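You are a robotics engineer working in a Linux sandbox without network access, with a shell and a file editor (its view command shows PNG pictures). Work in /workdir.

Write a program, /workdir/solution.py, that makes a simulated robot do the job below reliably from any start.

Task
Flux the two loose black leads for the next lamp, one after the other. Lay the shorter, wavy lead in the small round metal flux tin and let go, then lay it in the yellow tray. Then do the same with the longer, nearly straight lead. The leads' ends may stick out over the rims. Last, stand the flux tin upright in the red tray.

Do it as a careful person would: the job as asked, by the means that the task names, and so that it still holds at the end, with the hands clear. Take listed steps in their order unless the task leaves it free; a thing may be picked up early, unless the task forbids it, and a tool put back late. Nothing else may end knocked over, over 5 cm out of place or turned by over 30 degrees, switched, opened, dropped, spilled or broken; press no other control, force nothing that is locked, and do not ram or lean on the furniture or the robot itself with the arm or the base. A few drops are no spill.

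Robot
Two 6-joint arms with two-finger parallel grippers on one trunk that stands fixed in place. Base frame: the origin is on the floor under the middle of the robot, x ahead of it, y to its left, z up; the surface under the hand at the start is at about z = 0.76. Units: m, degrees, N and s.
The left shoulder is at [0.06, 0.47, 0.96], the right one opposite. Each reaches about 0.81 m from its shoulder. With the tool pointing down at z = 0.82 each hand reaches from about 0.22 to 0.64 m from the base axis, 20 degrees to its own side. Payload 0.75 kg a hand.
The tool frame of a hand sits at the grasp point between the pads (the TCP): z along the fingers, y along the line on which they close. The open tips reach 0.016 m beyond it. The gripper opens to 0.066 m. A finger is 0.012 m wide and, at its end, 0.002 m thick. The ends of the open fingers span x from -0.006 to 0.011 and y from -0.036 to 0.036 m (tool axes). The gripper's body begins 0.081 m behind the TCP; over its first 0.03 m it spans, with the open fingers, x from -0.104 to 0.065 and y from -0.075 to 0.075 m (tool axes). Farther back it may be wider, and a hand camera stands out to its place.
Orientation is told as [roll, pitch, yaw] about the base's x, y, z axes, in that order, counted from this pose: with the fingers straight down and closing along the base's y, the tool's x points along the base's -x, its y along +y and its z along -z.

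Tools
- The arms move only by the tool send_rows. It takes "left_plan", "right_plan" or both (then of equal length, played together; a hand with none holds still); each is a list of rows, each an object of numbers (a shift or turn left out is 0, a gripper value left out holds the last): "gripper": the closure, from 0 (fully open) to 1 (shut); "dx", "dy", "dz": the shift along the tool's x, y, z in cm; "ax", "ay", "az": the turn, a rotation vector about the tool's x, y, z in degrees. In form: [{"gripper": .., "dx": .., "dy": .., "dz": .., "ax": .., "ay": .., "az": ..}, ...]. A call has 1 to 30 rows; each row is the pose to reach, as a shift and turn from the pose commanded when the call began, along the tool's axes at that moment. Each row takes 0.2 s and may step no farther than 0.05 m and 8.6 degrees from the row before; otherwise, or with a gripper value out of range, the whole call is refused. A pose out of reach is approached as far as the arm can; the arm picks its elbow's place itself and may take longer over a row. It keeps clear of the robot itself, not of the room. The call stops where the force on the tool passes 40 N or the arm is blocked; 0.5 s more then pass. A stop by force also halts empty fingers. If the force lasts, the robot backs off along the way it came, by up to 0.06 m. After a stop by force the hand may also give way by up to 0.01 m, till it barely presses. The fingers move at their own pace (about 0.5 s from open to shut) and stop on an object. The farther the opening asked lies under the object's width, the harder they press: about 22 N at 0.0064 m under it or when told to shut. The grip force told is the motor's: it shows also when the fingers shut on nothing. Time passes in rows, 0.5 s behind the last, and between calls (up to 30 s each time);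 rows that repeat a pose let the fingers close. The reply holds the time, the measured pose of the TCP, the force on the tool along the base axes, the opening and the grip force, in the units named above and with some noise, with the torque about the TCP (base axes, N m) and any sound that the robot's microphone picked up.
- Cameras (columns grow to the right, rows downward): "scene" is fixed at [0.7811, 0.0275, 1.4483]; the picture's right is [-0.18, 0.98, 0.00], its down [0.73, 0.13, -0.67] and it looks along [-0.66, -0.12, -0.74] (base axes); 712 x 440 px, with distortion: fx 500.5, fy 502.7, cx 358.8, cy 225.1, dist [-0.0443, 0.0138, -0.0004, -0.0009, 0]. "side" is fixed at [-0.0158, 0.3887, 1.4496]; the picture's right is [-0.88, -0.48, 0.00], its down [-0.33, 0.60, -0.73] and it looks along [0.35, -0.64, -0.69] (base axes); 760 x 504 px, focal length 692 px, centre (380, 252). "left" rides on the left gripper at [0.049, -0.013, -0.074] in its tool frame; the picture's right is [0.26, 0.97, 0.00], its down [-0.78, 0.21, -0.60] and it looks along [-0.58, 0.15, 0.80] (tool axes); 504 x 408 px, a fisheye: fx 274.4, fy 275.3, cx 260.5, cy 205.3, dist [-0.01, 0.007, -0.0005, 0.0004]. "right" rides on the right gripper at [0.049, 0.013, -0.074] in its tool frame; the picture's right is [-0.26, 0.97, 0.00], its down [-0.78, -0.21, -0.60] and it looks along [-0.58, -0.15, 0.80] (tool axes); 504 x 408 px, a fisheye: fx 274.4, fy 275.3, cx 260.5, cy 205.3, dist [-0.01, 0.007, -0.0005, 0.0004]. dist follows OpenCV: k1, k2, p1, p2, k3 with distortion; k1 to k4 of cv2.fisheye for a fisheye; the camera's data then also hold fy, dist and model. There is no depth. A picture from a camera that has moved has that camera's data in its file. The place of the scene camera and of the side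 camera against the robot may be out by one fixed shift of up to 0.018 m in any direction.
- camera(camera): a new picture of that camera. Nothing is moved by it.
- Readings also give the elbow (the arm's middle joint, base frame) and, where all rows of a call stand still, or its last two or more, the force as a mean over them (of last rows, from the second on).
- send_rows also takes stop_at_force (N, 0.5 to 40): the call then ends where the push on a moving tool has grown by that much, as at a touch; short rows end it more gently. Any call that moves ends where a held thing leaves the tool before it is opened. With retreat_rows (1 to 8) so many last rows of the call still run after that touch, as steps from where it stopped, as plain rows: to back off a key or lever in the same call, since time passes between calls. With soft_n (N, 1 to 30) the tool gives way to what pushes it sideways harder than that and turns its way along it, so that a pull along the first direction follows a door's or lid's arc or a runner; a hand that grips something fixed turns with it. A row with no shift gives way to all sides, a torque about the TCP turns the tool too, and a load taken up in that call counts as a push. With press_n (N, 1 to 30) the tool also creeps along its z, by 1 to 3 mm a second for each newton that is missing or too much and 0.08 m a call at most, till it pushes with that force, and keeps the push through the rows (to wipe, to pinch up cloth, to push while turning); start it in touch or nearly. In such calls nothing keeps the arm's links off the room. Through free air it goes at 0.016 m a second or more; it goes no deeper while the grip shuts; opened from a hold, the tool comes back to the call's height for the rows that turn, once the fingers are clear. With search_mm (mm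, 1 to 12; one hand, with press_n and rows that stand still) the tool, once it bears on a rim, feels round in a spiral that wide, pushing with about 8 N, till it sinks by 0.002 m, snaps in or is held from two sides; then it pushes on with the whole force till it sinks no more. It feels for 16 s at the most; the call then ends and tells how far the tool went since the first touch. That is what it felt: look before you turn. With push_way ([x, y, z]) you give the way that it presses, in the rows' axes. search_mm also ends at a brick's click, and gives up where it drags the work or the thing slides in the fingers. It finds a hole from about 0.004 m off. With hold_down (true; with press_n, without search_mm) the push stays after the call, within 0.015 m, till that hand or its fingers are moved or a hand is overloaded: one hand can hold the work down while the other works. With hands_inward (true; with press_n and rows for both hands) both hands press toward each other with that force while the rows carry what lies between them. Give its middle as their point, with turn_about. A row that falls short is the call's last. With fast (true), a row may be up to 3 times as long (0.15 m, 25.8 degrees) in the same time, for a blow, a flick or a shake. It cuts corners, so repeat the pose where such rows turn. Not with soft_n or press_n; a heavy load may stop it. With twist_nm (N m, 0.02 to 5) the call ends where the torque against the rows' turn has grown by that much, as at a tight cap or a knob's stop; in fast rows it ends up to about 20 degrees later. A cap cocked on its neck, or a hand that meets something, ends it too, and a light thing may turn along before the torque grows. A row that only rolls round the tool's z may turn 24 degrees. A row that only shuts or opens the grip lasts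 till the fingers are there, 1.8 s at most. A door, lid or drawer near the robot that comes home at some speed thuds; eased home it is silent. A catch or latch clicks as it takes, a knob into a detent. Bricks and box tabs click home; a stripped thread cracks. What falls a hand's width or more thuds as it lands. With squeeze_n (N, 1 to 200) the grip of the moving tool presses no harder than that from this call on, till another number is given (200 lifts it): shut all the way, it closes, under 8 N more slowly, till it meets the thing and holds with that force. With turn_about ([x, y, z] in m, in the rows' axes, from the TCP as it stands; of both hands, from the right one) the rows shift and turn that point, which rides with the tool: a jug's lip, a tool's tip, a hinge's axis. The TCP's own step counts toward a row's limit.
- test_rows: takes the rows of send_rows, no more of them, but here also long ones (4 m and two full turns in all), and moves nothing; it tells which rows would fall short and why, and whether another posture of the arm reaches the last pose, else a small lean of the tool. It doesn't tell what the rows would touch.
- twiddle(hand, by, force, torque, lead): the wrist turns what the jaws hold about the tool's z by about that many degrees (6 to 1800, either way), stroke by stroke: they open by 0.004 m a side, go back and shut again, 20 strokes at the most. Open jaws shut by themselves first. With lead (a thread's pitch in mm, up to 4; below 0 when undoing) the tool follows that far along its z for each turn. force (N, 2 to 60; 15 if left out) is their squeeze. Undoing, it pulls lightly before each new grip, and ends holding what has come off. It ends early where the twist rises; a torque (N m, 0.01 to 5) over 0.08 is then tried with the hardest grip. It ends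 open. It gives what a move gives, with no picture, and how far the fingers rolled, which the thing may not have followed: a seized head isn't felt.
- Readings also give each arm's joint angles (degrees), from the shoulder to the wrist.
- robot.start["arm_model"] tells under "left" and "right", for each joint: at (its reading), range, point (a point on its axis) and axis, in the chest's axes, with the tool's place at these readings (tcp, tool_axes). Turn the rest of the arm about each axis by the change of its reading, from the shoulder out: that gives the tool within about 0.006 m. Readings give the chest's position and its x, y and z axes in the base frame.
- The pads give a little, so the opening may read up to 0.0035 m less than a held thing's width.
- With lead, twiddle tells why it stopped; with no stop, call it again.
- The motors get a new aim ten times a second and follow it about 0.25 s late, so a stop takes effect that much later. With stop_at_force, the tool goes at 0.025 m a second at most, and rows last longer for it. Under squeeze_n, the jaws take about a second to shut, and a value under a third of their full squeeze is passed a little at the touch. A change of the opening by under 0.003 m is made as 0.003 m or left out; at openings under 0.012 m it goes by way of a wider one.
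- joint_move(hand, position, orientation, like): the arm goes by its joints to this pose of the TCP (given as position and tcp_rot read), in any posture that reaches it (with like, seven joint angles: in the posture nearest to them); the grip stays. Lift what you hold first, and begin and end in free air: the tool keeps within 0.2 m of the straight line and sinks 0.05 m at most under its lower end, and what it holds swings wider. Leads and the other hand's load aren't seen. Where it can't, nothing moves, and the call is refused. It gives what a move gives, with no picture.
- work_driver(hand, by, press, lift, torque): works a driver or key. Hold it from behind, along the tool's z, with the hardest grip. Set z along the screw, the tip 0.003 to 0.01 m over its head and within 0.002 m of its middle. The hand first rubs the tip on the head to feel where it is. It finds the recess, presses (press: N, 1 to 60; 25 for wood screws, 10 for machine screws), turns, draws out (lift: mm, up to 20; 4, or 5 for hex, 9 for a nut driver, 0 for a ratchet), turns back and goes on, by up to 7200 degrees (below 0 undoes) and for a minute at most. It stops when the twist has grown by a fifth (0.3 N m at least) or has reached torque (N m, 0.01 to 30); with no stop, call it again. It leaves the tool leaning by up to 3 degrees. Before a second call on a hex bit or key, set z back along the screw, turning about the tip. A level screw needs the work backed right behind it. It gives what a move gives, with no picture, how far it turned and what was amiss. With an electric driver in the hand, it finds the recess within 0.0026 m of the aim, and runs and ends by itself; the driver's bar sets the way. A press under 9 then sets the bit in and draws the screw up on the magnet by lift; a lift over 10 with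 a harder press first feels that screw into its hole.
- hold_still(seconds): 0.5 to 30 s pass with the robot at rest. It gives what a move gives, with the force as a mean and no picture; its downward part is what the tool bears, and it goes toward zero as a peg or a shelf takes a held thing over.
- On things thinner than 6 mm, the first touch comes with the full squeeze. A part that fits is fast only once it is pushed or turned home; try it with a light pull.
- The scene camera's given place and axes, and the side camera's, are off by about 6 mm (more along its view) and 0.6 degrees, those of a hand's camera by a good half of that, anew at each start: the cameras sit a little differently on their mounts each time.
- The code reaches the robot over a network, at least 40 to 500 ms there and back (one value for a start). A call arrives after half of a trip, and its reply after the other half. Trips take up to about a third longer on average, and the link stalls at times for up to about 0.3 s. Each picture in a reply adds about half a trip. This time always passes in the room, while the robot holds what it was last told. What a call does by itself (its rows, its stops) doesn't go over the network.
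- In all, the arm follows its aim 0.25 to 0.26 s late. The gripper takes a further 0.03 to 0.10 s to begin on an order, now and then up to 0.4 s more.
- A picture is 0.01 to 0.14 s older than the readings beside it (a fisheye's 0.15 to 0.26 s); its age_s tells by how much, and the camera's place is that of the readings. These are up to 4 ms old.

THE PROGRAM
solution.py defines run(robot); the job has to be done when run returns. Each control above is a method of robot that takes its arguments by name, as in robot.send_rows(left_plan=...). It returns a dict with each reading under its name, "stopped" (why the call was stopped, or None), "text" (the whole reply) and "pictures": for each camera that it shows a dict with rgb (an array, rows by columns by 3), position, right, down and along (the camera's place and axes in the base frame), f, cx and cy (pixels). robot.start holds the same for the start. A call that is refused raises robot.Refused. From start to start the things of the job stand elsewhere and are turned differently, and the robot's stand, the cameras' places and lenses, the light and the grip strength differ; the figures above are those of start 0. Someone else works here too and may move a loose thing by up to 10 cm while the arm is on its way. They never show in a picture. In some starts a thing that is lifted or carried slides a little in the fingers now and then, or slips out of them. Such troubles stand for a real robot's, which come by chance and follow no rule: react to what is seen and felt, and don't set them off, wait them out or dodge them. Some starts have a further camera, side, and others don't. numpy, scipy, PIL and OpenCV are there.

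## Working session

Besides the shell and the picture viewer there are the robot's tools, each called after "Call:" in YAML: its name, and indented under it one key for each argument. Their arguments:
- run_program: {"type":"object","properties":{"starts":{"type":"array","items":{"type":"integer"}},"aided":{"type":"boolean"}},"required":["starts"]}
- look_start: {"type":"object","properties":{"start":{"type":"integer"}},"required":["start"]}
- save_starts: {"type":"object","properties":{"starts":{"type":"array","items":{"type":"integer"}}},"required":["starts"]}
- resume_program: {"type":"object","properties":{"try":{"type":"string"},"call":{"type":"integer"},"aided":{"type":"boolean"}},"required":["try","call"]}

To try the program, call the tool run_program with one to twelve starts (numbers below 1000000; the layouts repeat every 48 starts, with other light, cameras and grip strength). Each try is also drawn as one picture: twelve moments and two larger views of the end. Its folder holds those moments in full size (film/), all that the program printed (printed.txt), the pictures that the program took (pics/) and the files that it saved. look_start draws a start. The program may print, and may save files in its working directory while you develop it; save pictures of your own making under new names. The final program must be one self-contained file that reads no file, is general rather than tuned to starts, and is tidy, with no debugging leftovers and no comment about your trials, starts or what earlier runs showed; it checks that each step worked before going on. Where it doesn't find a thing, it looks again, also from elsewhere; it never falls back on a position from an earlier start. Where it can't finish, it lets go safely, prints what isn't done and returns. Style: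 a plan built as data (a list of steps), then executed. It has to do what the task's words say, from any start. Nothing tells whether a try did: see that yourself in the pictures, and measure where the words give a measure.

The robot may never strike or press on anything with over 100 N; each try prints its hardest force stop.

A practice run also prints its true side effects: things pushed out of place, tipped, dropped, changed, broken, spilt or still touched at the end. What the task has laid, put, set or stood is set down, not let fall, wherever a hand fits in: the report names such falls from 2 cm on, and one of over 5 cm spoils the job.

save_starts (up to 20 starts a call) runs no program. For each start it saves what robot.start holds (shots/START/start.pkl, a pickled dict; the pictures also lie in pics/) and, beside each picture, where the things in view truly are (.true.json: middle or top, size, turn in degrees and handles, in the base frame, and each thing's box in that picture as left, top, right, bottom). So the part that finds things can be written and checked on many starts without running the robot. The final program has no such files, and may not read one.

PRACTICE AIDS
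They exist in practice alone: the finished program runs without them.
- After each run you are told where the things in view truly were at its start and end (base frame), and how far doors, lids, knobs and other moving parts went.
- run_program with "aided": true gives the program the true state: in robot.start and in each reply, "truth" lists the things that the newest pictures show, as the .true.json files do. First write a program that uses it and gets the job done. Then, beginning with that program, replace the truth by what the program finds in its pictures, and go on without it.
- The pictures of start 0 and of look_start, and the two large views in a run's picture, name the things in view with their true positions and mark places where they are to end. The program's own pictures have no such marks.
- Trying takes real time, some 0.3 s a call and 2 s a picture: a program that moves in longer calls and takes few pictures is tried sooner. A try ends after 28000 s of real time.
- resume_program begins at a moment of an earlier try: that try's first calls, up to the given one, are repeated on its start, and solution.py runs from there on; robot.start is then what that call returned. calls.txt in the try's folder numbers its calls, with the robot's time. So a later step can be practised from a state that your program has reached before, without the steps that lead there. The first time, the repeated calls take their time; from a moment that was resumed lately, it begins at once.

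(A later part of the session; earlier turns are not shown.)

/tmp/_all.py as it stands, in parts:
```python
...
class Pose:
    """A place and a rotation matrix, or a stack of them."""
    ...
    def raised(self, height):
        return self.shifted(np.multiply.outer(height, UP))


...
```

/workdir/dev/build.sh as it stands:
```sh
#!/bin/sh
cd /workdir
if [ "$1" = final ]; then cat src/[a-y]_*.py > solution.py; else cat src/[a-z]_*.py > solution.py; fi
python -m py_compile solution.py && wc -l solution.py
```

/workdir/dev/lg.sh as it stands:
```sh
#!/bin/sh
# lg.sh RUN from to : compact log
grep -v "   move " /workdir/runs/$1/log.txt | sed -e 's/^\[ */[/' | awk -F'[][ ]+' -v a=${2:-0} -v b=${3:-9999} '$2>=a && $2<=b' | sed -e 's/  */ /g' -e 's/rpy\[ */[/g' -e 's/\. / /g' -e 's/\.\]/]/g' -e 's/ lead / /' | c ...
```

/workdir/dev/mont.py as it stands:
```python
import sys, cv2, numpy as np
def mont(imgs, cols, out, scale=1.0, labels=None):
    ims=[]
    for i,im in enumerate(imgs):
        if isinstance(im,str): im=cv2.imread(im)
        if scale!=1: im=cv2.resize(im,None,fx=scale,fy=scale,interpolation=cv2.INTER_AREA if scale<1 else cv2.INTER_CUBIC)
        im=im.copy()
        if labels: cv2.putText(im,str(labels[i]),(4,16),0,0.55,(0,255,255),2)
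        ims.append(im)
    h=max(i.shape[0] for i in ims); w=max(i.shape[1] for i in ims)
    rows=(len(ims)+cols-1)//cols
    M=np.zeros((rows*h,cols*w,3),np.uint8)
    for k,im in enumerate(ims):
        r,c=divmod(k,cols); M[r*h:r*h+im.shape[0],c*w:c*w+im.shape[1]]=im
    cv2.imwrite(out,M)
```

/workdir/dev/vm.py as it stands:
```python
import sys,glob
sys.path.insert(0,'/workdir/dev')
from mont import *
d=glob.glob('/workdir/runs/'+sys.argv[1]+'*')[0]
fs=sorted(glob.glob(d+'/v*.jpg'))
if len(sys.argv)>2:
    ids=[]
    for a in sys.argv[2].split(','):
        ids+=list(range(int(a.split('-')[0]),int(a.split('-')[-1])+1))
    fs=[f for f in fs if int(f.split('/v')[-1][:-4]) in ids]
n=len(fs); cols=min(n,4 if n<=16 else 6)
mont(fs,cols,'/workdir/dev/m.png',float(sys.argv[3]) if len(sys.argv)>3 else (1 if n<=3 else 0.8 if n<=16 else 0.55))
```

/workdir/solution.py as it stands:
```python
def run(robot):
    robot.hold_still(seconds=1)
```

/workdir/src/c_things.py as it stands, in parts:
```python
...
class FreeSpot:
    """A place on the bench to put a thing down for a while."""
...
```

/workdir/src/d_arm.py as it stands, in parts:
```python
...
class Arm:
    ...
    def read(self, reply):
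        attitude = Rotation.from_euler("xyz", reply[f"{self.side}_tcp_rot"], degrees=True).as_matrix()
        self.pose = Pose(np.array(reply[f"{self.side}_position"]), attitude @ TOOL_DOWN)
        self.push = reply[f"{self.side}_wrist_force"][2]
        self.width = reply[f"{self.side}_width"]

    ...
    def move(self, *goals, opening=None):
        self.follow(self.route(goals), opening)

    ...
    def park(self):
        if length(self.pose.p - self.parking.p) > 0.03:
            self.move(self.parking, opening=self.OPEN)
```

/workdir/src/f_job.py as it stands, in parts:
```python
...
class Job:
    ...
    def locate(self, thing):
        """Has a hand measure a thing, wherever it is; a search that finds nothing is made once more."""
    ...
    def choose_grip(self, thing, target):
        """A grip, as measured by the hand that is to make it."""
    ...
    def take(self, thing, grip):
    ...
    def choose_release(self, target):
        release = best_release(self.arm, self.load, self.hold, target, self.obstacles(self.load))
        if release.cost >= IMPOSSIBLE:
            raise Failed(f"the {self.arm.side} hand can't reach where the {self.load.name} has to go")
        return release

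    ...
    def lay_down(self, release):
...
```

Call:
resume_program:
  try: "023_start15"
  call: 150

```text
start 15: the program ran to its end; ended at 329 s after 1 calls; force stops 0; side effects: pigtail on the floor; pigtail was dropped, not set down; picture: runs/027_start15/film.png
truly, at the start (base frame, m): threaded housing wire middle [0.351, 0.072, 0.765], turned 72.0 degrees; flux tin middle [0.295, -0.067, 0.771], turned 120.0 degrees; yellow parts tray middle [0.482, 0.067, 0.774], turned -170.0 degrees; connector lead middle [0.402, -0.254, 0.762], turned 103.0 degrees; red scrap tray middle [0.51, -0.08, 0.774], turned -90.0 degrees; board offcut middle [0.331, 0.213, 0.761], turned -124.0 degrees; board offcut middle [0.322, 0.231, 0.761], turned -96.0 degrees; long-nose pliers middle [0.524, 0.227, 0.766], turned -90.0 degrees; long-nose pliers handle middle [0.49, 0.235, 0.766], turned to 0.0 degrees (shut 14.0, open 0.0); board offcut middle [0.299, 0.249, 0.761], turned 173.0 degrees; bag of black screws middle [0.474, 0.285, 0.773]; wire stripper middle [0.412, 0.312, 0.764], turned -88.0 degrees; wire stripper handle middle [0.347, 0.311, 0.765], turned to -0.0 degrees (shut 38.0, open 0.0); board offcut middle [0.323, 0.327, 0.761], turned -176.0 degrees; bag of nylon washers middle [0.519, 0.326, 0.777]; insulating tape roll middle [0.578, 0.311, 0.768], turned -90.0 degrees
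truly, at the end (base frame, m): threaded housing wire middle [0.492, 0.071, 0.781], turned 24.0 degrees; flux tin middle [0.295, -0.067, 0.771], turned 121.0 degrees; yellow parts tray middle [0.48, 0.069, 0.774], turned -169.0 degrees; connector lead middle [0.153, -0.05, 0.055], turned -94.0 degrees; red scrap tray middle [0.51, -0.08, 0.774], turned -90.0 degrees; long-nose pliers middle [0.524, 0.227, 0.766], turned -90.0 degrees; long-nose pliers handle middle [0.49, 0.235, 0.766], turned to 0.0 degrees (shut 14.0, open 0.0); solder reel middle [0.68, -0.03, 0.808], turned to -0.0 degrees (shut 0.0, open 360.0); board offcut middle [0.323, 0.327, 0.761], turned -176.0 degrees; board offcut middle [0.331, 0.213, 0.761], turned -124.0 degrees; wire stripper handle middle [0.347, 0.311, 0.765], turned to -0.0 degrees (shut 38.0, open 0.0); solder spool holder middle [0.657, -0.024, 0.796], turned -105.0 degrees; led strip middle [0.312, 0.439, 0.764], turned -88.0 degrees; led strip middle [0.302, 0.44, 0.763], turned 94.0 degrees; led strip middle [0.328, 0.452, 0.766], turned -90.0 degrees; board offcut middle [0.299, 0.249, 0.761], turned 173.0 degrees
truly, parts that move: long-nose pliers handle turns from 14 (shut) to 0 (open) degrees: 0 at the start, 0 to 0 on the way, 0 at the end; wire stripper handle turns from 38 (shut) to 0 (open) degrees: -0 at the start, -0 to -0 on the way, -0 at the end; solder reel turns from 0 (shut) to 360 (open) degrees: -0 at the start, -0 to -0 on the way, -0 at the end; tester switch turns from -11 (shut) to 11 (open) degrees: -11 at the start, -11 to -11 on the way, -11 at the end; tester clamp arm turns from 0 (shut) to 105 (open) degrees: 105 at the start, 105 to 105 on the way, 105 at the end; fan switch turns from -11 (shut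) to 11 (open) degrees: -11 at the start, -11 to -11 on the way, -11 at the end; fan rotor turns from 0 (shut) to 360 (open) degrees: 0.1 at the start, 0.1 to 0.1 on the way, 0.1 at the end
```

```bash
cd /workdir/runs; grep -H "heard" 0[012]*/log.txt | sed -e 's/stopped in row \([0-9]*\)[^{]*{/row \1 {/' | cut -c1-150; echo; grep -l "" 0[01]*/printed.txt | wc -l; grep -H "left the tool" 00*/log.txt 01[0-5]*/log.txt | grep FAILED | cut -c1-140
```

```text
011_start10/log.txt:[ 25  59.6]    REPLY None {'heard': 'thud'}
016_start24/log.txt:[ 96 189.1]    REPLY row 9 {'heard': 'thud', 'stopped in row 9 (right hand)': 'the held thing left the tool; the commanded pose is
019_start57/log.txt:[138 273.6]    REPLY row 8 {'heard': 'thud', 'stopped in row 8 (right hand)': 'the held thing left the tool; the commanded pose is
023_start15/log.txt:[146 319.1]    REPLY row 18 {'heard': 'thud, thud, thud', 'stopped in row 18 (right hand)': 'the held thing left the tool; the com
024_start57/log.txt:[144 276.8]    REPLY row 8 {'heard': 'thud', 'stopped in row 8 (left hand)': 'the held thing left the tool; the commanded pose is 

79
007_start0/log.txt:[168 270.7]  FAILED the right arm was stopped: stopped in row 13 (right hand): the held thing left the tool; the commande
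010_start29/log.txt:[ 89 154.7]  FAILED the right arm was stopped: stopped in row 11 (right hand): the held thing left the tool; the command
010_start3/log.txt:[ 82 144.6]  FAILED the right arm was stopped: stopped in row 13 (right hand): the held thing left the tool; the commande
011_start32/log.txt:[200 309.6]  FAILED the right arm was stopped: stopped in row 6 (right hand): the held thing left the tool; the commande
011_start6/log.txt:[111 165.5]  FAILED the right arm was stopped: stopped in row 2 (right hand): the held thing left the tool; the commanded
013_start14/log.txt:[ 96 177.8]  FAILED the right arm was stopped: stopped in row 8 (right hand): the held thing left the tool; the commande
013_start14/log.txt:[183 324.4]  FAILED the right arm was stopped: stopped in row 6 (right hand): the held thing left the tool; the commande
015_start14/log.txt:[100 189.4]  FAILED the right arm was stopped: stopped in row 5 (right hand): the held thing left the tool; the commande
```

Call:
resume_program:
  try: "019_start57"
  call: 140

```text
start 57: the program ran to its end; ended at 278 s after 1 calls; force stops 0; side effects: pigtail was dropped, not set down; connector lead was let fall 7 cm into its place; picture: runs/028_start57/film.png
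truly, at the start (base frame, m): threaded housing wire middle [0.263, 0.155, 0.765], turned -152.0 degrees; flux tin middle [0.325, -0.053, 0.771], turned -41.0 degrees; yellow parts tray middle [0.407, 0.089, 0.774], turned -110.0 degrees; connector lead middle [0.366, -0.245, 0.762], turned 59.0 degrees; red scrap tray middle [0.46, -0.08, 0.774], turned -90.0 degrees; tester switch middle [0.542, -0.26, 0.786], turned to -11.0 degrees (shut -11.0, open 11.0); board offcut middle [0.281, 0.213, 0.761], turned -124.0 degrees; board offcut middle [0.272, 0.231, 0.761], turned -96.0 degrees; board offcut middle [0.249, 0.249, 0.761], turned 173.0 degrees; long-nose pliers middle [0.474, 0.227, 0.766], turned -90.0 degrees; long-nose pliers handle middle [0.44, 0.235, 0.766], turned to 0.0 degrees (shut 14.0, open 0.0); bag of black screws middle [0.424, 0.285, 0.773]; wire stripper middle [0.362, 0.312, 0.764], turned -88.0 degrees; wire stripper handle middle [0.297, 0.311, 0.765], turned to -0.0 degrees (shut 38.0, open 0.0); fan switch middle [0.454, -0.42, 0.776], turned to -11.0 degrees (shut -11.0, open 11.0); board offcut middle [0.273, 0.327, 0.761], turned -176.0 degrees
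truly, at the end (base frame, m): threaded housing wire middle [0.404, 0.087, 0.769], turned 91.0 degrees; flux tin middle [0.325, -0.053, 0.771], turned -41.0 degrees; yellow parts tray middle [0.404, 0.084, 0.774], turned -109.0 degrees; connector lead middle [0.348, -0.182, 0.762], turned 77.0 degrees; red scrap tray middle [0.46, -0.08, 0.774], turned -90.0 degrees; wire stripper handle middle [0.297, 0.311, 0.765], turned to -0.0 degrees (shut 38.0, open 0.0); board offcut middle [0.273, 0.327, 0.761], turned -176.0 degrees; soldering iron middle [0.426, 0.55, 0.861], turned 52.0 degrees; led strip middle [0.262, 0.439, 0.764], turned -88.0 degrees; wire stripper middle [0.362, 0.312, 0.764], turned -88.0 degrees; led strip middle [0.278, 0.452, 0.766], turned -90.0 degrees; led strip middle [0.252, 0.44, 0.763], turned 94.0 degrees; led strip middle [0.319, 0.469, 0.765], turned 106.0 degrees; board offcut middle [0.249, 0.249, 0.761], turned 173.0 degrees; led strip middle [0.287, 0.483, 0.766], turned -90.0 degrees; led strip middle [0.303, 0.478, 0.763], turned 89.0 degrees
truly, parts that move: tester switch turns from -11 (shut) to 11 (open) degrees: -11 at the start, -11 to -11 on the way, -11 at the end; long-nose pliers handle turns from 14 (shut) to 0 (open) degrees: 0 at the start, 0 to 0 on the way, 0 at the end; wire stripper handle turns from 38 (shut) to 0 (open) degrees: -0 at the start, -0 to -0 on the way, -0 at the end; fan switch turns from -11 (shut) to 11 (open) degrees: -11 at the start, -11 to -11 on the way, -11 at the end; solder reel turns from 0 (shut) to 360 (open) degrees: -0 at the start, -0 to -0 on the way, -0 at the end; tester clamp arm turns from 0 (shut) to 105 (open) degrees: 105 at the start, 105 to 105 on the way, 105 at the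 end; fan rotor turns from 0 (shut) to 360 (open) degrees: 0.1 at the start, 0.1 to 0.1 on the way, 0.1 at the end
```

```bash
cd /workdir/runs; ls 024_start57/pics | sed -n 20,34p; ls 024_start57/film; grep -n "v19\|v20" 024_start57/log.txt | cut -c1-100; cd ../dev; python vm.py 024_start57 19,20,24,25 0.8
```

```text
018_left.png
021_left.json
021_left.png
024_left.json
024_left.png
050_left.json
050_left.png
062_left.json
062_left.png
065_left.json
065_left.png
067_left.json
067_left.png
070_left.json
070_left.png
00_0s.png
01_43s.png
02_63s.png
03_86s.png
04_111s.png
05_140s.png
06_174s.png
07_218s.png
08_288s.png
09_368s.png
10_437s.png
11_530s.png
82:[132 256.1]   v19 follow straight lead q0.88 s0.88 (324,-52,782.2) rpy[ 84.   0. -88.] d[-1.  3. 
86:[143 272.9]   v20 follow yellow tray q0.93 s0.70 (407,85,788.0) rpy[ 0.  0. 72.] d[0. 0. 0.] 0.2s
```

View /workdir/dev/m.png

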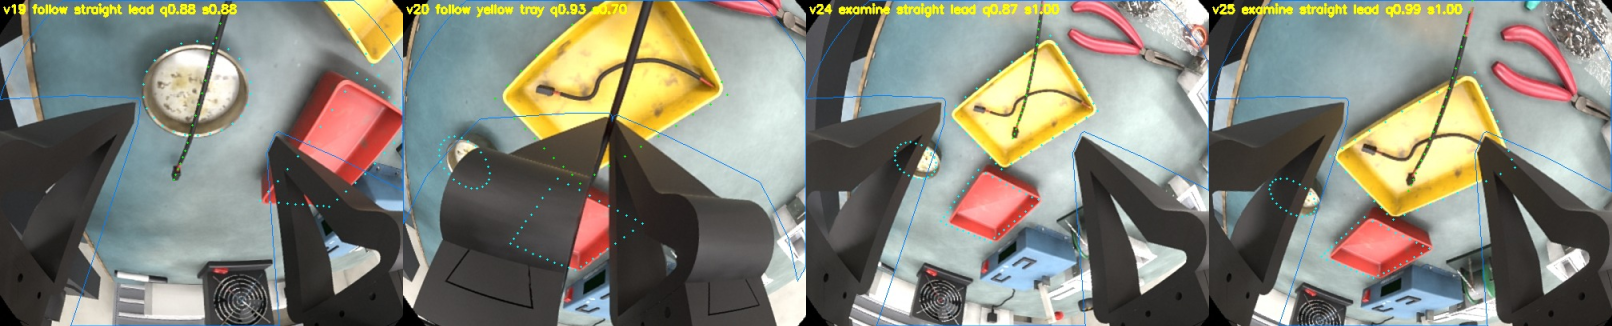

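Call:
resume_program:
  try: "024_start57"
  call: 170

```text
start 57: the program ran to its end; ended at 326 s after 1 calls; force stops 0; side effects: pigtail is still touched; pigtail was dropped, not set down; connector lead was let fall 6 cm into its place; picture: runs/029_start57/film.png
truly, at the start (base frame, m): threaded housing wire middle [0.263, 0.155, 0.765], turned -152.0 degrees; flux tin middle [0.325, -0.053, 0.771], turned -41.0 degrees; yellow parts tray middle [0.407, 0.089, 0.774], turned -110.0 degrees; connector lead middle [0.366, -0.245, 0.762], turned 59.0 degrees; red scrap tray middle [0.46, -0.08, 0.774], turned -90.0 degrees; tester switch middle [0.542, -0.26, 0.786], turned to -11.0 degrees (shut -11.0, open 11.0); board offcut middle [0.281, 0.213, 0.761], turned -124.0 degrees; board offcut middle [0.272, 0.231, 0.761], turned -96.0 degrees; board offcut middle [0.249, 0.249, 0.761], turned 173.0 degrees; long-nose pliers middle [0.474, 0.227, 0.766], turned -90.0 degrees; long-nose pliers handle middle [0.44, 0.235, 0.766], turned to 0.0 degrees (shut 14.0, open 0.0); bag of black screws middle [0.424, 0.285, 0.773]; wire stripper middle [0.362, 0.312, 0.764], turned -88.0 degrees; wire stripper handle middle [0.297, 0.311, 0.765], turned to -0.0 degrees (shut 38.0, open 0.0); fan switch middle [0.454, -0.42, 0.776], turned to -11.0 degrees (shut -11.0, open 11.0); board offcut middle [0.273, 0.327, 0.761], turned -176.0 degrees
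truly, at the end (base frame, m): threaded housing wire middle [0.414, 0.095, 0.774], turned -140.0 degrees; flux tin middle [0.325, -0.053, 0.771], turned -40.0 degrees; yellow parts tray middle [0.406, 0.09, 0.774], turned -109.0 degrees; connector lead middle [0.384, 0.13, 0.815], turned 129.0 degrees; red scrap tray middle [0.46, -0.08, 0.774], turned -90.0 degrees; long-nose pliers middle [0.474, 0.227, 0.766], turned -90.0 degrees; long-nose pliers handle middle [0.44, 0.235, 0.766], turned to 0.0 degrees (shut 14.0, open 0.0); board offcut middle [0.281, 0.213, 0.761], turned -124.0 degrees; board offcut middle [0.272, 0.231, 0.761], turned -96.0 degrees; bag of black screws middle [0.424, 0.285, 0.773]; wire stripper middle [0.362, 0.312, 0.764], turned -88.0 degrees; board offcut middle [0.249, 0.249, 0.761], turned 173.0 degrees; wire stripper handle middle [0.297, 0.311, 0.765], turned to -0.0 degrees (shut 38.0, open 0.0); bag of nylon washers middle [0.469, 0.326, 0.777]; insulating tape roll middle [0.528, 0.311, 0.768], turned -90.0 degrees; board offcut middle [0.273, 0.327, 0.761], turned -176.0 degrees
truly, parts that move: tester switch turns from -11 (shut) to 11 (open) degrees: -11 at the start, -11 to -11 on the way, -11 at the end; long-nose pliers handle turns from 14 (shut) to 0 (open) degrees: 0 at the start, 0 to 0 on the way, 0 at the end; wire stripper handle turns from 38 (shut) to 0 (open) degrees: -0 at the start, -0 to -0 on the way, -0 at the end; fan switch turns from -11 (shut) to 11 (open) degrees: -11 at the start, -11 to -11 on the way, -11 at the end
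```

Call:
resume_program:
  try: "024_start57"
  call: 227

```text
start 57: the program ran to its end; ended at 432 s after 1 calls; force stops 0; side effects: pigtail is still touched; pigtail does not stay where it was left; picture: runs/030_start57/film.png
truly, at the start (base frame, m): threaded housing wire middle [0.263, 0.155, 0.765], turned -152.0 degrees; flux tin middle [0.325, -0.053, 0.771], turned -41.0 degrees; yellow parts tray middle [0.407, 0.089, 0.774], turned -110.0 degrees; connector lead middle [0.366, -0.245, 0.762], turned 59.0 degrees; red scrap tray middle [0.46, -0.08, 0.774], turned -90.0 degrees; tester switch middle [0.542, -0.26, 0.786], turned to -11.0 degrees (shut -11.0, open 11.0); board offcut middle [0.281, 0.213, 0.761], turned -124.0 degrees; board offcut middle [0.272, 0.231, 0.761], turned -96.0 degrees; board offcut middle [0.249, 0.249, 0.761], turned 173.0 degrees; long-nose pliers middle [0.474, 0.227, 0.766], turned -90.0 degrees; long-nose pliers handle middle [0.44, 0.235, 0.766], turned to 0.0 degrees (shut 14.0, open 0.0); bag of black screws middle [0.424, 0.285, 0.773]; wire stripper middle [0.362, 0.312, 0.764], turned -88.0 degrees; wire stripper handle middle [0.297, 0.311, 0.765], turned to -0.0 degrees (shut 38.0, open 0.0); fan switch middle [0.454, -0.42, 0.776], turned to -11.0 degrees (shut -11.0, open 11.0); board offcut middle [0.273, 0.327, 0.761], turned -176.0 degrees
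truly, at the end (base frame, m): threaded housing wire middle [0.404, 0.102, 0.769], turned -150.0 degrees; flux tin middle [0.325, -0.053, 0.771], turned -40.0 degrees; yellow parts tray middle [0.401, 0.102, 0.774], turned -118.0 degrees; connector lead middle [0.356, 0.065, 0.816], turned 48.0 degrees; red scrap tray middle [0.46, -0.08, 0.774], turned -90.0 degrees; long-nose pliers middle [0.474, 0.227, 0.766], turned -90.0 degrees; long-nose pliers handle middle [0.44, 0.235, 0.766], turned to 0.0 degrees (shut 14.0, open 0.0); board offcut middle [0.281, 0.213, 0.761], turned -124.0 degrees; board offcut middle [0.272, 0.231, 0.761], turned -96.0 degrees; bag of black screws middle [0.424, 0.285, 0.773]; board offcut middle [0.249, 0.249, 0.761], turned 173.0 degrees; wire stripper middle [0.362, 0.312, 0.764], turned -88.0 degrees; wire stripper handle middle [0.297, 0.311, 0.765], turned to -0.0 degrees (shut 38.0, open 0.0); bag of nylon washers middle [0.469, 0.326, 0.777]; solder reel middle [0.63, -0.03, 0.808], turned to -0.0 degrees (shut 0.0, open 360.0); solder spool holder middle [0.607, -0.024, 0.796], turned -105.0 degrees
truly, parts that move: tester switch turns from -11 (shut) to 11 (open) degrees: -11 at the start, -11 to -11 on the way, -11 at the end; long-nose pliers handle turns from 14 (shut) to 0 (open) degrees: 0 at the start, 0 to 0 on the way, 0 at the end; wire stripper handle turns from 38 (shut) to 0 (open) degrees: -0 at the start, -0 to -0 on the way, -0 at the end; fan switch turns from -11 (shut) to 11 (open) degrees: -11 at the start, -11 to -11 on the way, -11 at the end; solder reel turns from 0 (shut) to 360 (open) degrees: -0 at the start, -0 to -0 on the way, -0 at the end; fan rotor turns from 0 (shut) to 360 (open) degrees: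 0.1 at the start, 0.1 to 0.1 on the way, 0.1 at the end; tester clamp arm turns from 0 (shut) to 105 (open) degrees: 105 at the start, 105 to 105 on the way, 105 at the end
```

```bash
cd /workdir; cat > dev/resume.py <<'EOF'


# ---- development harness: go on from the middle of a try, with only the straight lead's last step
_run3 = run
_perform = Job.perform
def _only(job, step):
    if step.thing.name != 'straight lead' or step.target.name != 'yellow tray' or _S.get('did'): return True
    _S['did'] = True; step.thing.lifted = True
    job.in_doubt = list(job.containers)
    return _perform(job, step)
Job.perform = _only
class _Resumed:
    def __init__(self, r):
        self._r = r; self.Refused = r.Refused
        arms = [Arm(r, s) for s in ('left', 'right')]
        for a in arms:
            a.move(a.pose.raised(0.05), opening=a.OPEN); a.park()
        pics = {}
        for name in ('scene', 'side', 'left', 'right'):
            try: reply = r.camera(camera=name); pics[name] = reply['pictures'][name]
            except Exception: pass
        self.start = dict(reply, pictures=pics); self.arms = arms
    def __getattr__(self, n): return getattr(self._r, n)
_ainit = Arm.__init__
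def run(robot):
    r = _Resumed(robot)
    def init(arm, robot, side):
        _ainit(arm, robot, side); arm.command = r.arms[side == 'right'].command
    Arm.__init__ = init
    _run3(r)
EOF
sh dev/build.sh; cat dev/resume.py >> solution.py
```

```text
1509 solution.py
```

Call:
resume_program:
  try: "024_start57"
  call: 144
  aided: true

```text
start 57: the program crashed; ended at 288 s after 8 calls; force stops 0; side effects: pigtail was dropped, not set down; connector lead was let fall 6 cm into its place; picture: runs/031_start57/film.png
truly, at the start (base frame, m): threaded housing wire middle [0.263, 0.155, 0.765], turned -152.0 degrees; flux tin middle [0.325, -0.053, 0.771], turned -41.0 degrees; yellow parts tray middle [0.407, 0.089, 0.774], turned -110.0 degrees; connector lead middle [0.366, -0.245, 0.762], turned 59.0 degrees; red scrap tray middle [0.46, -0.08, 0.774], turned -90.0 degrees; tester switch middle [0.542, -0.26, 0.786], turned to -11.0 degrees (shut -11.0, open 11.0); board offcut middle [0.281, 0.213, 0.761], turned -124.0 degrees; board offcut middle [0.272, 0.231, 0.761], turned -96.0 degrees; board offcut middle [0.249, 0.249, 0.761], turned 173.0 degrees; long-nose pliers middle [0.474, 0.227, 0.766], turned -90.0 degrees; long-nose pliers handle middle [0.44, 0.235, 0.766], turned to 0.0 degrees (shut 14.0, open 0.0); bag of black screws middle [0.424, 0.285, 0.773]; wire stripper middle [0.362, 0.312, 0.764], turned -88.0 degrees; wire stripper handle middle [0.297, 0.311, 0.765], turned to -0.0 degrees (shut 38.0, open 0.0); fan switch middle [0.454, -0.42, 0.776], turned to -11.0 degrees (shut -11.0, open 11.0); board offcut middle [0.273, 0.327, 0.761], turned -176.0 degrees
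truly, at the end (base frame, m): threaded housing wire middle [0.416, 0.094, 0.774], turned -141.0 degrees; flux tin middle [0.325, -0.053, 0.771], turned -40.0 degrees; yellow parts tray middle [0.407, 0.089, 0.774], turned -110.0 degrees; connector lead middle [0.387, 0.127, 0.778], turned 128.0 degrees; red scrap tray middle [0.46, -0.08, 0.774], turned -90.0 degrees; wire stripper handle middle [0.297, 0.311, 0.765], turned to -0.0 degrees (shut 38.0, open 0.0); board offcut middle [0.273, 0.327, 0.761], turned -176.0 degrees; wire stripper middle [0.362, 0.312, 0.764], turned -88.0 degrees; soldering iron middle [0.426, 0.55, 0.861], turned 52.0 degrees; led strip middle [0.262, 0.439, 0.764], turned -88.0 degrees; led strip middle [0.278, 0.452, 0.766], turned -90.0 degrees; led strip middle [0.252, 0.44, 0.763], turned 94.0 degrees; led strip middle [0.319, 0.469, 0.765], turned 106.0 degrees; board offcut middle [0.249, 0.249, 0.761], turned 173.0 degrees; led strip middle [0.303, 0.478, 0.763], turned 89.0 degrees; led strip middle [0.287, 0.483, 0.766], turned -90.0 degrees
truly, parts that move: tester switch turns from -11 (shut) to 11 (open) degrees: -11 at the start, -11 to -11 on the way, -11 at the end; long-nose pliers handle turns from 14 (shut) to 0 (open) degrees: 0 at the start, 0 to 0 on the way, 0 at the end; wire stripper handle turns from 38 (shut) to 0 (open) degrees: -0 at the start, -0 to -0 on the way, -0 at the end; fan switch turns from -11 (shut) to 11 (open) degrees: -11 at the start, -11 to -11 on the way, -11 at the end; solder reel turns from 0 (shut) to 360 (open) degrees: -0 at the start, -0 to -0 on the way, -0 at the end; tester clamp arm turns from 0 (shut) to 105 (open) degrees: 105 at the start, 105 to 105 on the way, 105 at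 the end; fan rotor turns from 0 (shut) to 360 (open) degrees: 0.1 at the start, 0.1 to 0.1 on the way, 0.1 at the end
calls 0 pics 0 t 0.0 real 0
Traceback (most recent call last):
  File "solution.py", line 1539, in run
    _run3(r)
    ~~~~~^^^
  File "solution.py", line 1506, in run
    try: _run(_Robot(robot))
         ~~~~^^^^^^^^^^^^^^^
  File "solution.py", line 1413, in run
    job = Job(robot, [wavy, straight], [tin, yellow_tray, red_tray])
  File "solution.py", line 1481, in g
    r = f(self, *a, **k)
  File "solution.py", line 1095, in __init__
    self.arms = [Arm(robot, side) for side in ("left", "right")]
                 ~~~^^^^^^^^^^^^^
  File "solution.py", line 1537, in init
    _ainit(arm, robot, side); arm.command = r.arms[side == 'right'].command
    ~~~~~~^^^^^^^^^^^^^^^^^^
  File "solution.py", line 796, in __init__
    self.read(robot.start)
    ~~~~~~~~~^^^^^^^^^^^^^
  File "solution.py", line 802, in read
    attitude = Rotation.from_euler("xyz", reply[f"{self.side}_tcp_rot"], degrees=True).as_matrix()
                                          ~~~~~^^^^^^^^^^^^^^^^^^^^^^^^
KeyError: 'left_tcp_rot'
```

```bash
cd /workdir; sed -i 's/self.start = dict(reply, pictures=pics)/self.start = dict(r.hold_still(seconds=0.5), pictures=pics)/' dev/resume.py; sh dev/build.sh; cat dev/resume.py >> solution.py
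```

```text
1509 solution.py
```

Call:
resume_program:
  try: "024_start57"
  call: 144
  aided: true

```text
start 57: the program ran to its end; ended at 393 s after 54 calls; force stops 0; side effects: connector lead was let fall 5 cm into its place; picture: runs/032_start57/film.png
truly, at the start (base frame, m): threaded housing wire middle [0.263, 0.155, 0.765], turned -152.0 degrees; flux tin middle [0.325, -0.053, 0.771], turned -41.0 degrees; yellow parts tray middle [0.407, 0.089, 0.774], turned -110.0 degrees; connector lead middle [0.366, -0.245, 0.762], turned 59.0 degrees; red scrap tray middle [0.46, -0.08, 0.774], turned -90.0 degrees; tester switch middle [0.542, -0.26, 0.786], turned to -11.0 degrees (shut -11.0, open 11.0); board offcut middle [0.281, 0.213, 0.761], turned -124.0 degrees; board offcut middle [0.272, 0.231, 0.761], turned -96.0 degrees; board offcut middle [0.249, 0.249, 0.761], turned 173.0 degrees; long-nose pliers middle [0.474, 0.227, 0.766], turned -90.0 degrees; long-nose pliers handle middle [0.44, 0.235, 0.766], turned to 0.0 degrees (shut 14.0, open 0.0); bag of black screws middle [0.424, 0.285, 0.773]; wire stripper middle [0.362, 0.312, 0.764], turned -88.0 degrees; wire stripper handle middle [0.297, 0.311, 0.765], turned to -0.0 degrees (shut 38.0, open 0.0); fan switch middle [0.454, -0.42, 0.776], turned to -11.0 degrees (shut -11.0, open 11.0); board offcut middle [0.273, 0.327, 0.761], turned -176.0 degrees
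truly, at the end (base frame, m): threaded housing wire middle [0.416, 0.094, 0.774], turned -141.0 degrees; flux tin middle [0.325, -0.053, 0.771], turned -40.0 degrees; yellow parts tray middle [0.407, 0.089, 0.774], turned -110.0 degrees; connector lead middle [0.397, 0.117, 0.778], turned 125.0 degrees; red scrap tray middle [0.46, -0.08, 0.774], turned -90.0 degrees; wire stripper handle middle [0.297, 0.311, 0.765], turned to -0.0 degrees (shut 38.0, open 0.0); board offcut middle [0.273, 0.327, 0.761], turned -176.0 degrees; soldering iron middle [0.426, 0.55, 0.861], turned 52.0 degrees; wire stripper middle [0.362, 0.312, 0.764], turned -88.0 degrees; led strip middle [0.262, 0.439, 0.764], turned -88.0 degrees; led strip middle [0.278, 0.452, 0.766], turned -90.0 degrees; led strip middle [0.252, 0.44, 0.763], turned 94.0 degrees; led strip middle [0.319, 0.469, 0.765], turned 106.0 degrees; board offcut middle [0.249, 0.249, 0.761], turned 173.0 degrees; bag of black screws middle [0.424, 0.285, 0.773]; led strip middle [0.303, 0.478, 0.763], turned 89.0 degrees
truly, parts that move: tester switch turns from -11 (shut) to 11 (open) degrees: -11 at the start, -11 to -11 on the way, -11 at the end; long-nose pliers handle turns from 14 (shut) to 0 (open) degrees: 0 at the start, 0 to 0 on the way, 0 at the end; wire stripper handle turns from 38 (shut) to 0 (open) degrees: -0 at the start, -0 to -0 on the way, -0 at the end; fan switch turns from -11 (shut) to 11 (open) degrees: -11 at the start, -11 to -11 on the way, -11 at the end; fan rotor turns from 0 (shut) to 360 (open) degrees: 0.1 at the start, 0.1 to 0.1 on the way, 0.1 at the end; solder reel turns from 0 (shut) to 360 (open) degrees: -0 at the start, -0 to -0 on the way, -0 at the end; tester clamp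 arm turns from 0 (shut) to 105 (open) degrees: 105 at the start, 105 to 105 on the way, 105 at the end
All done.
calls 45 pics 11 t 393.0 real 118
```

```bash
cd /workdir/dev; cat ../runs/032_start57/log.txt | cut -c1-220 | grep -v "examine \(yellow\|red\|flux\)"; ls ../runs/032_start57 ../runs/032_start57/film; echo; sh lg.sh 016_start24 150 200 220
```

```text
[  0   0.0]    move l n=3 err [ 0.1  0.1 14.7] at (401,108,931.1) rpy[  1.  -1. -70.] q[-47.  41.  61.  -0.  77.  23.]
[  0   0.0]    move l n=14 err [-3.2  2.1  5.5] at (297,352,1005.5) rpy[-2. -1.  0.] q[-26.  -7. 108.  -1.  77. -26.]
[  0   0.0]    move r n=3 err [-3.  -1.4  2.2] at (292,-353,1052.5) rpy[ 1. -0. -1.] q[ 26.  -8. 100.   1.  87.  27.]
[  0 288.5] start wavy lead (426,112,763.0) rpy[   0.   -1. -145.]
[  0 288.5] start straight lead (407,138,763.0) rpy[ 90.  -0. 112.]
[  0 288.5] start flux tin (336,-45,783.0) rpy[-0.  0. -0.]
[  0 288.5] start yellow tray (419,100,788.0) rpy[ 0.  0. 70.]
[  0 288.5] start red tray (471,-66,788.0) rpy[ 0.  0. 90.]
[  0 288.5] STEP the straight lead into the yellow tray
[  2 301.4]    rise 2.5
[  9 319.4]    move r n=7 err [ 3.2 -1.3  1.9] at (417,87,842.4) rpy[-25. -18. 116.] q[ 57.  63.  43.   2.  44. -56.]
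[ 10 319.4]   v04 examine straight lead q0.99 s1.00 (399,125,777.8) rpy[127.  13. -72.] d[ -8. -13.  15.] 1.3s TRUE [400. 115. 779.] yaw 122.0 tilt 0 z [0.764, 0.795]
[ 11 332.7]    move r n=24 err [-2.6  1.7  1.3] at (297,-348,1001.3) rpy[ 1. -0.  0.] q[ 27.  -5. 108.   0.  77.  27.]
[ 12 337.1]    move l n=16 err [ 1.4  1.6 14.8] at (415,153,879.6) rpy[  1.  -2. -72.] q[-42.  39.  74.  -0.  65.  30.]
[ 14 339.2]    move l n=3 err [ 1.9 -0.5 10.4] at (374,137,875.2) rpy[  1.  -1. -72.] q[-47.  37.  79.   0.  63.  25.]
[ 15 339.2]   v05 examine straight lead q0.98 s1.00 (399,110,783.3) rpy[ 79.   7. -71.] d[ -1. -14.   6.] 1.4s TRUE [400. 115. 779.] yaw 122.0 tilt 0 z [0.764, 0.795]
[ 15 339.2]  take left cost 22.9 (398,117,798.5) rpy[  0.   0. -70.] open 0.022 grounded False anchor [-10.  -3.  -2.]
[ 16 348.2]    move l n=4 err [-0.4 -0.9  8.5] at (398,116,847.0) rpy[  0.  -1. -70.] q[-46.  45.  71.  -0.  63.  24.]
[ 17 348.2]   v06 follow straight lead q0.85 s1.00 (398,109,783.2) rpy[ 79.   7. -70.] d[-0. -1. -0.] 0.1s TRUE [400. 115. 779.] yaw 122.0 tilt 0 z [0.764, 0.795]
[ 18 350.5]    grip 0.022 -> 0.0221 push 4.2 z 846.3
[ 19 352.0]    move l n=2 err [ 0.7 -2.1  6.2] at (398,114,824.7) rpy[  0.  -1. -70.] q[-46.  47.  71.   0.  61.  23.]
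[ 20 353.4]    move l n=1 err [-0.1 -0.7  4.5] at (397,115,813.0) rpy[  0.  -0. -70.] q[-46.  48.  72.  -0.  60.  23.]
[ 28 362.7]    sink 15 touch=False tipz=781.2 813.0/5 811.0/5 808.8/5 806.1/4 804.9/5 803.0/4 801.3/6 799.3/5 798.2/5
[ 29 364.2]    grip 0.0 -> 0.003 push 3.0 z 796.3
[ 30 366.4]    move l n=4 err [ 1.3 -1.3  6.9] at (399,114,867.9) rpy[  0.  -1. -70.] q[-46.  44.  69.   0.  67.  23.]
[ 32 368.6]   v07 follow yellow tray q0.92 s0.60 (407,85,788.0) rpy[ 0.  0. 74.] d[0. 0. 0.] 0.2s TRUE [407.  89. 774.] yaw -110.0 tilt 0 z [0.76, 0.788]
[ 32 368.6]  lay cost 21.7 (395,115,802.4) rpy[  0.   4. -68.] open 0.022 thing (396,109,786.8) rpy[ 79.  11. -68.] width 0.003
[ 38 378.9]    sink 8 touch=False tipz=786.0 811.0/5 809.2/6 807.1/5 805.3/5 802.6/6
[ 39 381.1]    grip 0.022 -> 0.0219 push 0.1 z 802.4
[ 44 386.8]   v08 examine straight lead q0.99 s1.00 (395,117,781.0) rpy[133.  -9. 113.] d[-2.  7. -6.] 1.3s TRUE [397. 117. 778.] yaw 125.0 tilt 0 z [0.764, 0.793]
[ 44 386.8]  result True
../runs/032_start57:
calls.txt
film
film.png
log.txt
pics
printed.txt
solution.py
v01.jpg
v02.jpg
v03.jpg
v04.jpg
v05.jpg
v06.jpg
v07.jpg
v08.jpg
views.pkl

../runs/032_start57/film:
00_273s.png
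01_286s.png
02_286s.png
03_301s.png
04_319s.png
05_319s.png
06_337s.png
07_337s.png
08_356s.png
09_375s.png
10_375s.png
11_393s.png

[155 291.2] sink 11 touch=False tipz=779.6 807.3/6 805.2/5 802.8/6 800.3/5 798.7/5 796.5/6
[156 293.0] grip 0.0 -> 0.0029 push 5.3 z 796.1
[159 299.9] v20 follow yellow tray q0.94 s0.44 (460,82,788.0) [0 0 104] d[-8 9 0] 0.3s TRUE [464 89 774] yaw -79.0 tilt 0 z [0.76, 0.788]
[159 299.9] lay cost 15.6 (476,70,785.1) [-0 -16 -42] open 0.022 thing (479,64,780.1) [-110 11 138] width 0.0029
[160 303.7] REPLY stopped in row 9 (left hand): the held thing left the tool; the commanded pose is now the measured one {'stopped in row 9 (left hand)': 'the held thing left the tool; the commanded pose is now the measu
[160 303.7] FAILED the left arm was stopped: stopped in row 9 (left hand): the held thing left the tool; the commanded pose is now the measured one
[160 303.7] thin 0.0
[160 303.7] FAILED the straight isn't in the fingers
[161 305.5] grip 0.014 -> 0.0141 push 0.9 z 843.6
[166 311.0] v21 examine straight q1.00 s1.00 (498,43,783.8) [101 7 138] d[ 19 -20 -55] 1.4s TRUE [501 44 778] yaw -31.0 tilt 0 z [0.764, 0.793]
[170 317.5] v22 examine straight q0.99 s1.00 (496,43,784.0) [103 7 138] d[-2 -0 0] 1.6s TRUE [501 44 778] yaw -31.0 tilt 0 z [0.764, 0.793]
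[170 317.5] take left cost 35.5 (526,18,800.6) [-0 -30 -43] open 0.022 grounded False anchor [-44 -5 2]
[172 324.6] v23 follow straight q0.88 s0.52 (493,40,784.0) [103 7 138] d[-3 -3 -0] 0.1s TRUE [501 44 778] yaw -31.0 tilt 0 z [0.764, 0.793]
[173 326.7] grip 0.022 -> 0.0222 push 1.8 z 840.4
[180 335.4] sink 9 touch=False tipz=783.9 809.3/5 808.7/5 806.0/7 804.7/6 803.1/5 800.6/6
[181 337.1] grip 0.0 -> 0.0024 push 1.8 z 797.9
[184 341.8] v24 follow yellow tray q0.93 s0.53 (459,85,788.0) [0 0 104] d[0 0 0] 0.2s TRUE [462 91 774] yaw -80.0 tilt 0 z [0.76, 0.788]
[184 341.8] lay cost 22.5 (478,70,789.7) [0 -12 -41] open 0.022 thing (445,97,785.7) [102 -11 140] width 0.0024
[192 353.8] sink 11 touch=False tipz=773.3 801.7/6 799.6/6 797.5/6 795.8/6 795.4/7 793.3/8 790.8/8
[193 355.5] grip 0.022 -> 0.0224 push 3.0 z 786.8
[198 361.6] v25 examine straight q0.99 s1.00 (446,101,781.9) [103 -8 140] d[-1 4 -4] 1.6s TRUE [451 101 781] yaw -28.0 tilt 0 z [0.764, 0.798]
[198 361.6] result True
[198 361.6] STEP the flux tin into the red tray
```

```bash
cd /workdir; python - <<'EOF'
s=open('dev/resume.py').read()
s=s.replace('''    job.in_doubt = list(job.containers)
    return _perform(job, step)''','''    job.in_doubt = list(job.containers)
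    if MODE == 'out':
        while job.in_doubt: job.locate(job.in_doubt.pop(0))
        thing = step.thing; job.locate(thing); first = thing.pose
        spot = FreeSpot(Pose(np.array([0.27, 0.08, BENCH]), np.eye(3)))
        grip = job.choose_grip(thing, spot); job.take(thing, grip); job.lay_down(job.choose_release(spot))
    return _perform(job, step)''').replace('_run3 = run\n','_run3 = run\nMODE = "out"\n')
open('dev/resume.py','w').write(s)
EOF
sh dev/build.sh; cat dev/resume.py >> solution.py
```

```text
1509 solution.py
```

Call:
resume_program:
  try: "024_start57"
  call: 144
  aided: true

```text
start 57: the program ran to its end; ended at 502 s after 112 calls; force stops 0; side effects: connector lead was let fall 5 cm into its place; picture: runs/033_start57/film.png
truly, at the start (base frame, m): threaded housing wire middle [0.263, 0.155, 0.765], turned -152.0 degrees; flux tin middle [0.325, -0.053, 0.771], turned -41.0 degrees; yellow parts tray middle [0.407, 0.089, 0.774], turned -110.0 degrees; connector lead middle [0.366, -0.245, 0.762], turned 59.0 degrees; red scrap tray middle [0.46, -0.08, 0.774], turned -90.0 degrees; tester switch middle [0.542, -0.26, 0.786], turned to -11.0 degrees (shut -11.0, open 11.0); board offcut middle [0.281, 0.213, 0.761], turned -124.0 degrees; board offcut middle [0.272, 0.231, 0.761], turned -96.0 degrees; board offcut middle [0.249, 0.249, 0.761], turned 173.0 degrees; long-nose pliers middle [0.474, 0.227, 0.766], turned -90.0 degrees; long-nose pliers handle middle [0.44, 0.235, 0.766], turned to 0.0 degrees (shut 14.0, open 0.0); bag of black screws middle [0.424, 0.285, 0.773]; wire stripper middle [0.362, 0.312, 0.764], turned -88.0 degrees; wire stripper handle middle [0.297, 0.311, 0.765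], turned to -0.0 degrees (shut 38.0, open 0.0); fan switch middle [0.454, -0.42, 0.776], turned to -11.0 degrees (shut -11.0, open 11.0); board offcut middle [0.273, 0.327, 0.761], turned -176.0 degrees
truly, at the end (base frame, m): threaded housing wire middle [0.417, 0.094, 0.773], turned -140.0 degrees; flux tin middle [0.325, -0.053, 0.771], turned -40.0 degrees; yellow parts tray middle [0.41, 0.09, 0.774], turned -109.0 degrees; connector lead middle [0.414, 0.116, 0.779], turned 102.0 degrees; red scrap tray middle [0.46, -0.08, 0.774], turned -90.0 degrees; wire stripper handle middle [0.297, 0.311, 0.765], turned to -0.0 degrees (shut 38.0, open 0.0); board offcut middle [0.273, 0.327, 0.761], turned -176.0 degrees; soldering iron middle [0.426, 0.55, 0.861], turned 52.0 degrees; wire stripper middle [0.362, 0.312, 0.764], turned -88.0 degrees; led strip middle [0.262, 0.439, 0.764], turned -88.0 degrees; led strip middle [0.278, 0.452, 0.766], turned -90.0 degrees; insulation scrap middle [0.292, 0.262, 0.761], turned -122.0 degrees; led strip middle [0.252, 0.44, 0.763], turned 94.0 degrees; led strip middle [0.319, 0.469, 0.765], turned 106.0 degrees; board offcut middle [0.249, 0.249, 0.761], turned 173.0 degrees; bag of black screws middle [0.424, 0.285, 0.773]
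truly, parts that move: tester switch turns from -11 (shut) to 11 (open) degrees: -11 at the start, -11 to -11 on the way, -11 at the end; long-nose pliers handle turns from 14 (shut) to 0 (open) degrees: 0 at the start, 0 to 0 on the way, 0 at the end; wire stripper handle turns from 38 (shut) to 0 (open) degrees: -0 at the start, -0 to -0 on the way, -0 at the end; fan switch turns from -11 (shut) to 11 (open) degrees: -11 at the start, -11 to -11 on the way, -11 at the end; fan rotor turns from 0 (shut) to 360 (open) degrees: 0.1 at the start, 0.1 to 0.1 on the way, 0.1 at the end; solder reel turns from 0 (shut) to 360 (open) degrees: -0 at the start, -0 to -0 on the way, -0 at the end; tester clamp arm turns from 0 (shut) to 105 (open) degrees: 105 at the start, 105 to 105 on the way, 105 at the end
Taking the straight lead into the yellow tray: the left arm was stopped: stopped in row 8 (left hand): the held thing left the tool; the commanded pose is now the measured one.
While letting go: the straight lead isn't in the fingers.
All done.
calls 103 pics 22 t 502.0 real 263
```

```bash
cd /workdir/dev; sh lg.sh 033_start57 0 200 200 | grep -v "examine \(yellow\|red\|flux\)" | grep -v "REPLY\|rise\|grip\|sink"; grep heard ../runs/033_start57/log.txt | cut -c1-200; tail -3 ../runs/033_start57/calls.txt; head -3 ../runs/033_start57/calls.txt; sed -n 140,147p ../runs/033_start57/calls.txt
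```

```text
[0 288.5] start wavy (426,112,763.0) [0 -1 -145]
[0 288.5] start straight (407,138,763.0) [90 -0 112]
[0 288.5] start flux tin (336,-45,783.0) [-0 0 -0]
[0 288.5] start yellow tray (419,100,788.0) [0 0 70]
[0 288.5] start red tray (471,-66,788.0) [0 0 90]
[10 319.6] v04 examine straight q0.99 s1.00 (400,124,777.4) [127 14 -71] d[ -8 -14 14] 1.4s TRUE [400 115 779] yaw 122.0 tilt 0 z [0.764, 0.795]
[15 340.8] v05 examine straight q1.00 s1.00 (399,110,783.5) [83 6 -70] d[ -1 -14 6] 1.4s TRUE [400 115 779] yaw 122.0 tilt 0 z [0.764, 0.795]
[15 340.8] take left cost 24.0 (398,117,798.8) [0 0 -70] open 0.022 grounded False anchor [-10 -3 -2]
[17 351.1] v06 follow straight q0.85 s1.00 (399,109,783.2) [83 7 -70] d[-0 -1 -0] 0.1s TRUE [400 115 779] yaw 122.0 tilt 0 z [0.764, 0.795]
[30 369.3] lay cost 22.8 (269,93,781.7) [-0 -6 -80] open 0.022 thing (269,84,767.3) [83 -0 -80] width 0.003
[37 382.5] STEP the straight into the yellow tray
[41 386.5] v07 examine straight q1.00 s1.00 (269,89,762.3) [90 3 -79] d[-2 2 -5] 0.4s TRUE [272 95 764] yaw 113.0 tilt 0 z [0.76, 0.768]
[41 386.5] take left cost 22.3 (275,69,777.0) [0 0 -79] open 0.022 grounded True anchor [17 -2 -1]
[43 395.0] v08 follow straight q0.88 s0.79 (268,90,762.3) [90 3 -79] d[-1 0 -0] 0.1s TRUE [272 95 764] yaw 113.0 tilt 0 z [0.76, 0.768]
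[62 422.0] FAILED the left arm was stopped: stopped in row 8 (left hand): the held thing left the tool; the commanded pose is now the measured one
[62 422.0] thin 0.0
[62 422.0] FAILED the straight isn't in the fingers
[72 441.8] v12 examine straight q0.94 s1.00 (340,87,777.7) [73 18 100] d[-29 5 -72] 1.5s TRUE [342 85 776] yaw 113.0 tilt 0 z [0.759, 0.793]
[76 448.8] v13 examine straight q0.96 s1.00 (338,81,781.9) [136 -9 -79] d[-2 -6 4] 1.5s TRUE [342 85 776] yaw 113.0 tilt 0 z [0.759, 0.793]
[76 448.8] take left cost 49.2 (336,98,793.0) [-7 -10 -81] open 0.022 grounded False anchor [-19 -2 3]
[78 458.9] v14 follow straight q0.79 s1.00 (338,83,781.8) [136 -9 -79] d[-0 2 -0] 0.1s TRUE [342 85 776] yaw 113.0 tilt 0 z [0.759, 0.793]
[90 476.2] v15 follow yellow tray q0.92 s0.46 (411,85,788.0) [0 0 74] d[0 0 0] 0.2s TRUE [410 90 774] yaw -109.0 tilt 0 z [0.76, 0.788]
[90 476.2] lay cost 21.9 (412,124,802.6) [-0 10 -92] open 0.022 thing (412,112,786.4) [143 11 -90] width 0.0025
[102 494.5] v16 examine straight q0.99 s1.00 (415,115,781.9) [41 -10 89] d[ 2 3 -5] 1.5s TRUE [414 116 779] yaw 102.0 tilt 0 z [0.764, 0.795]
[102 494.5] result True
254 494.5 s send_rows
255 494.8 s camera
256 502.0 s send_rows
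1 12.1 s send_rows
2 15.5 s send_rows
3 15.7 s camera
140 267.4 s send_rows
141 269.3 s send_rows
142 272.9 s send_rows
143 273.1 s camera
144 276.4 s send_rows
145 278.3 s send_rows
146 282.3 s send_rows
147 284.1 s send_rows
```

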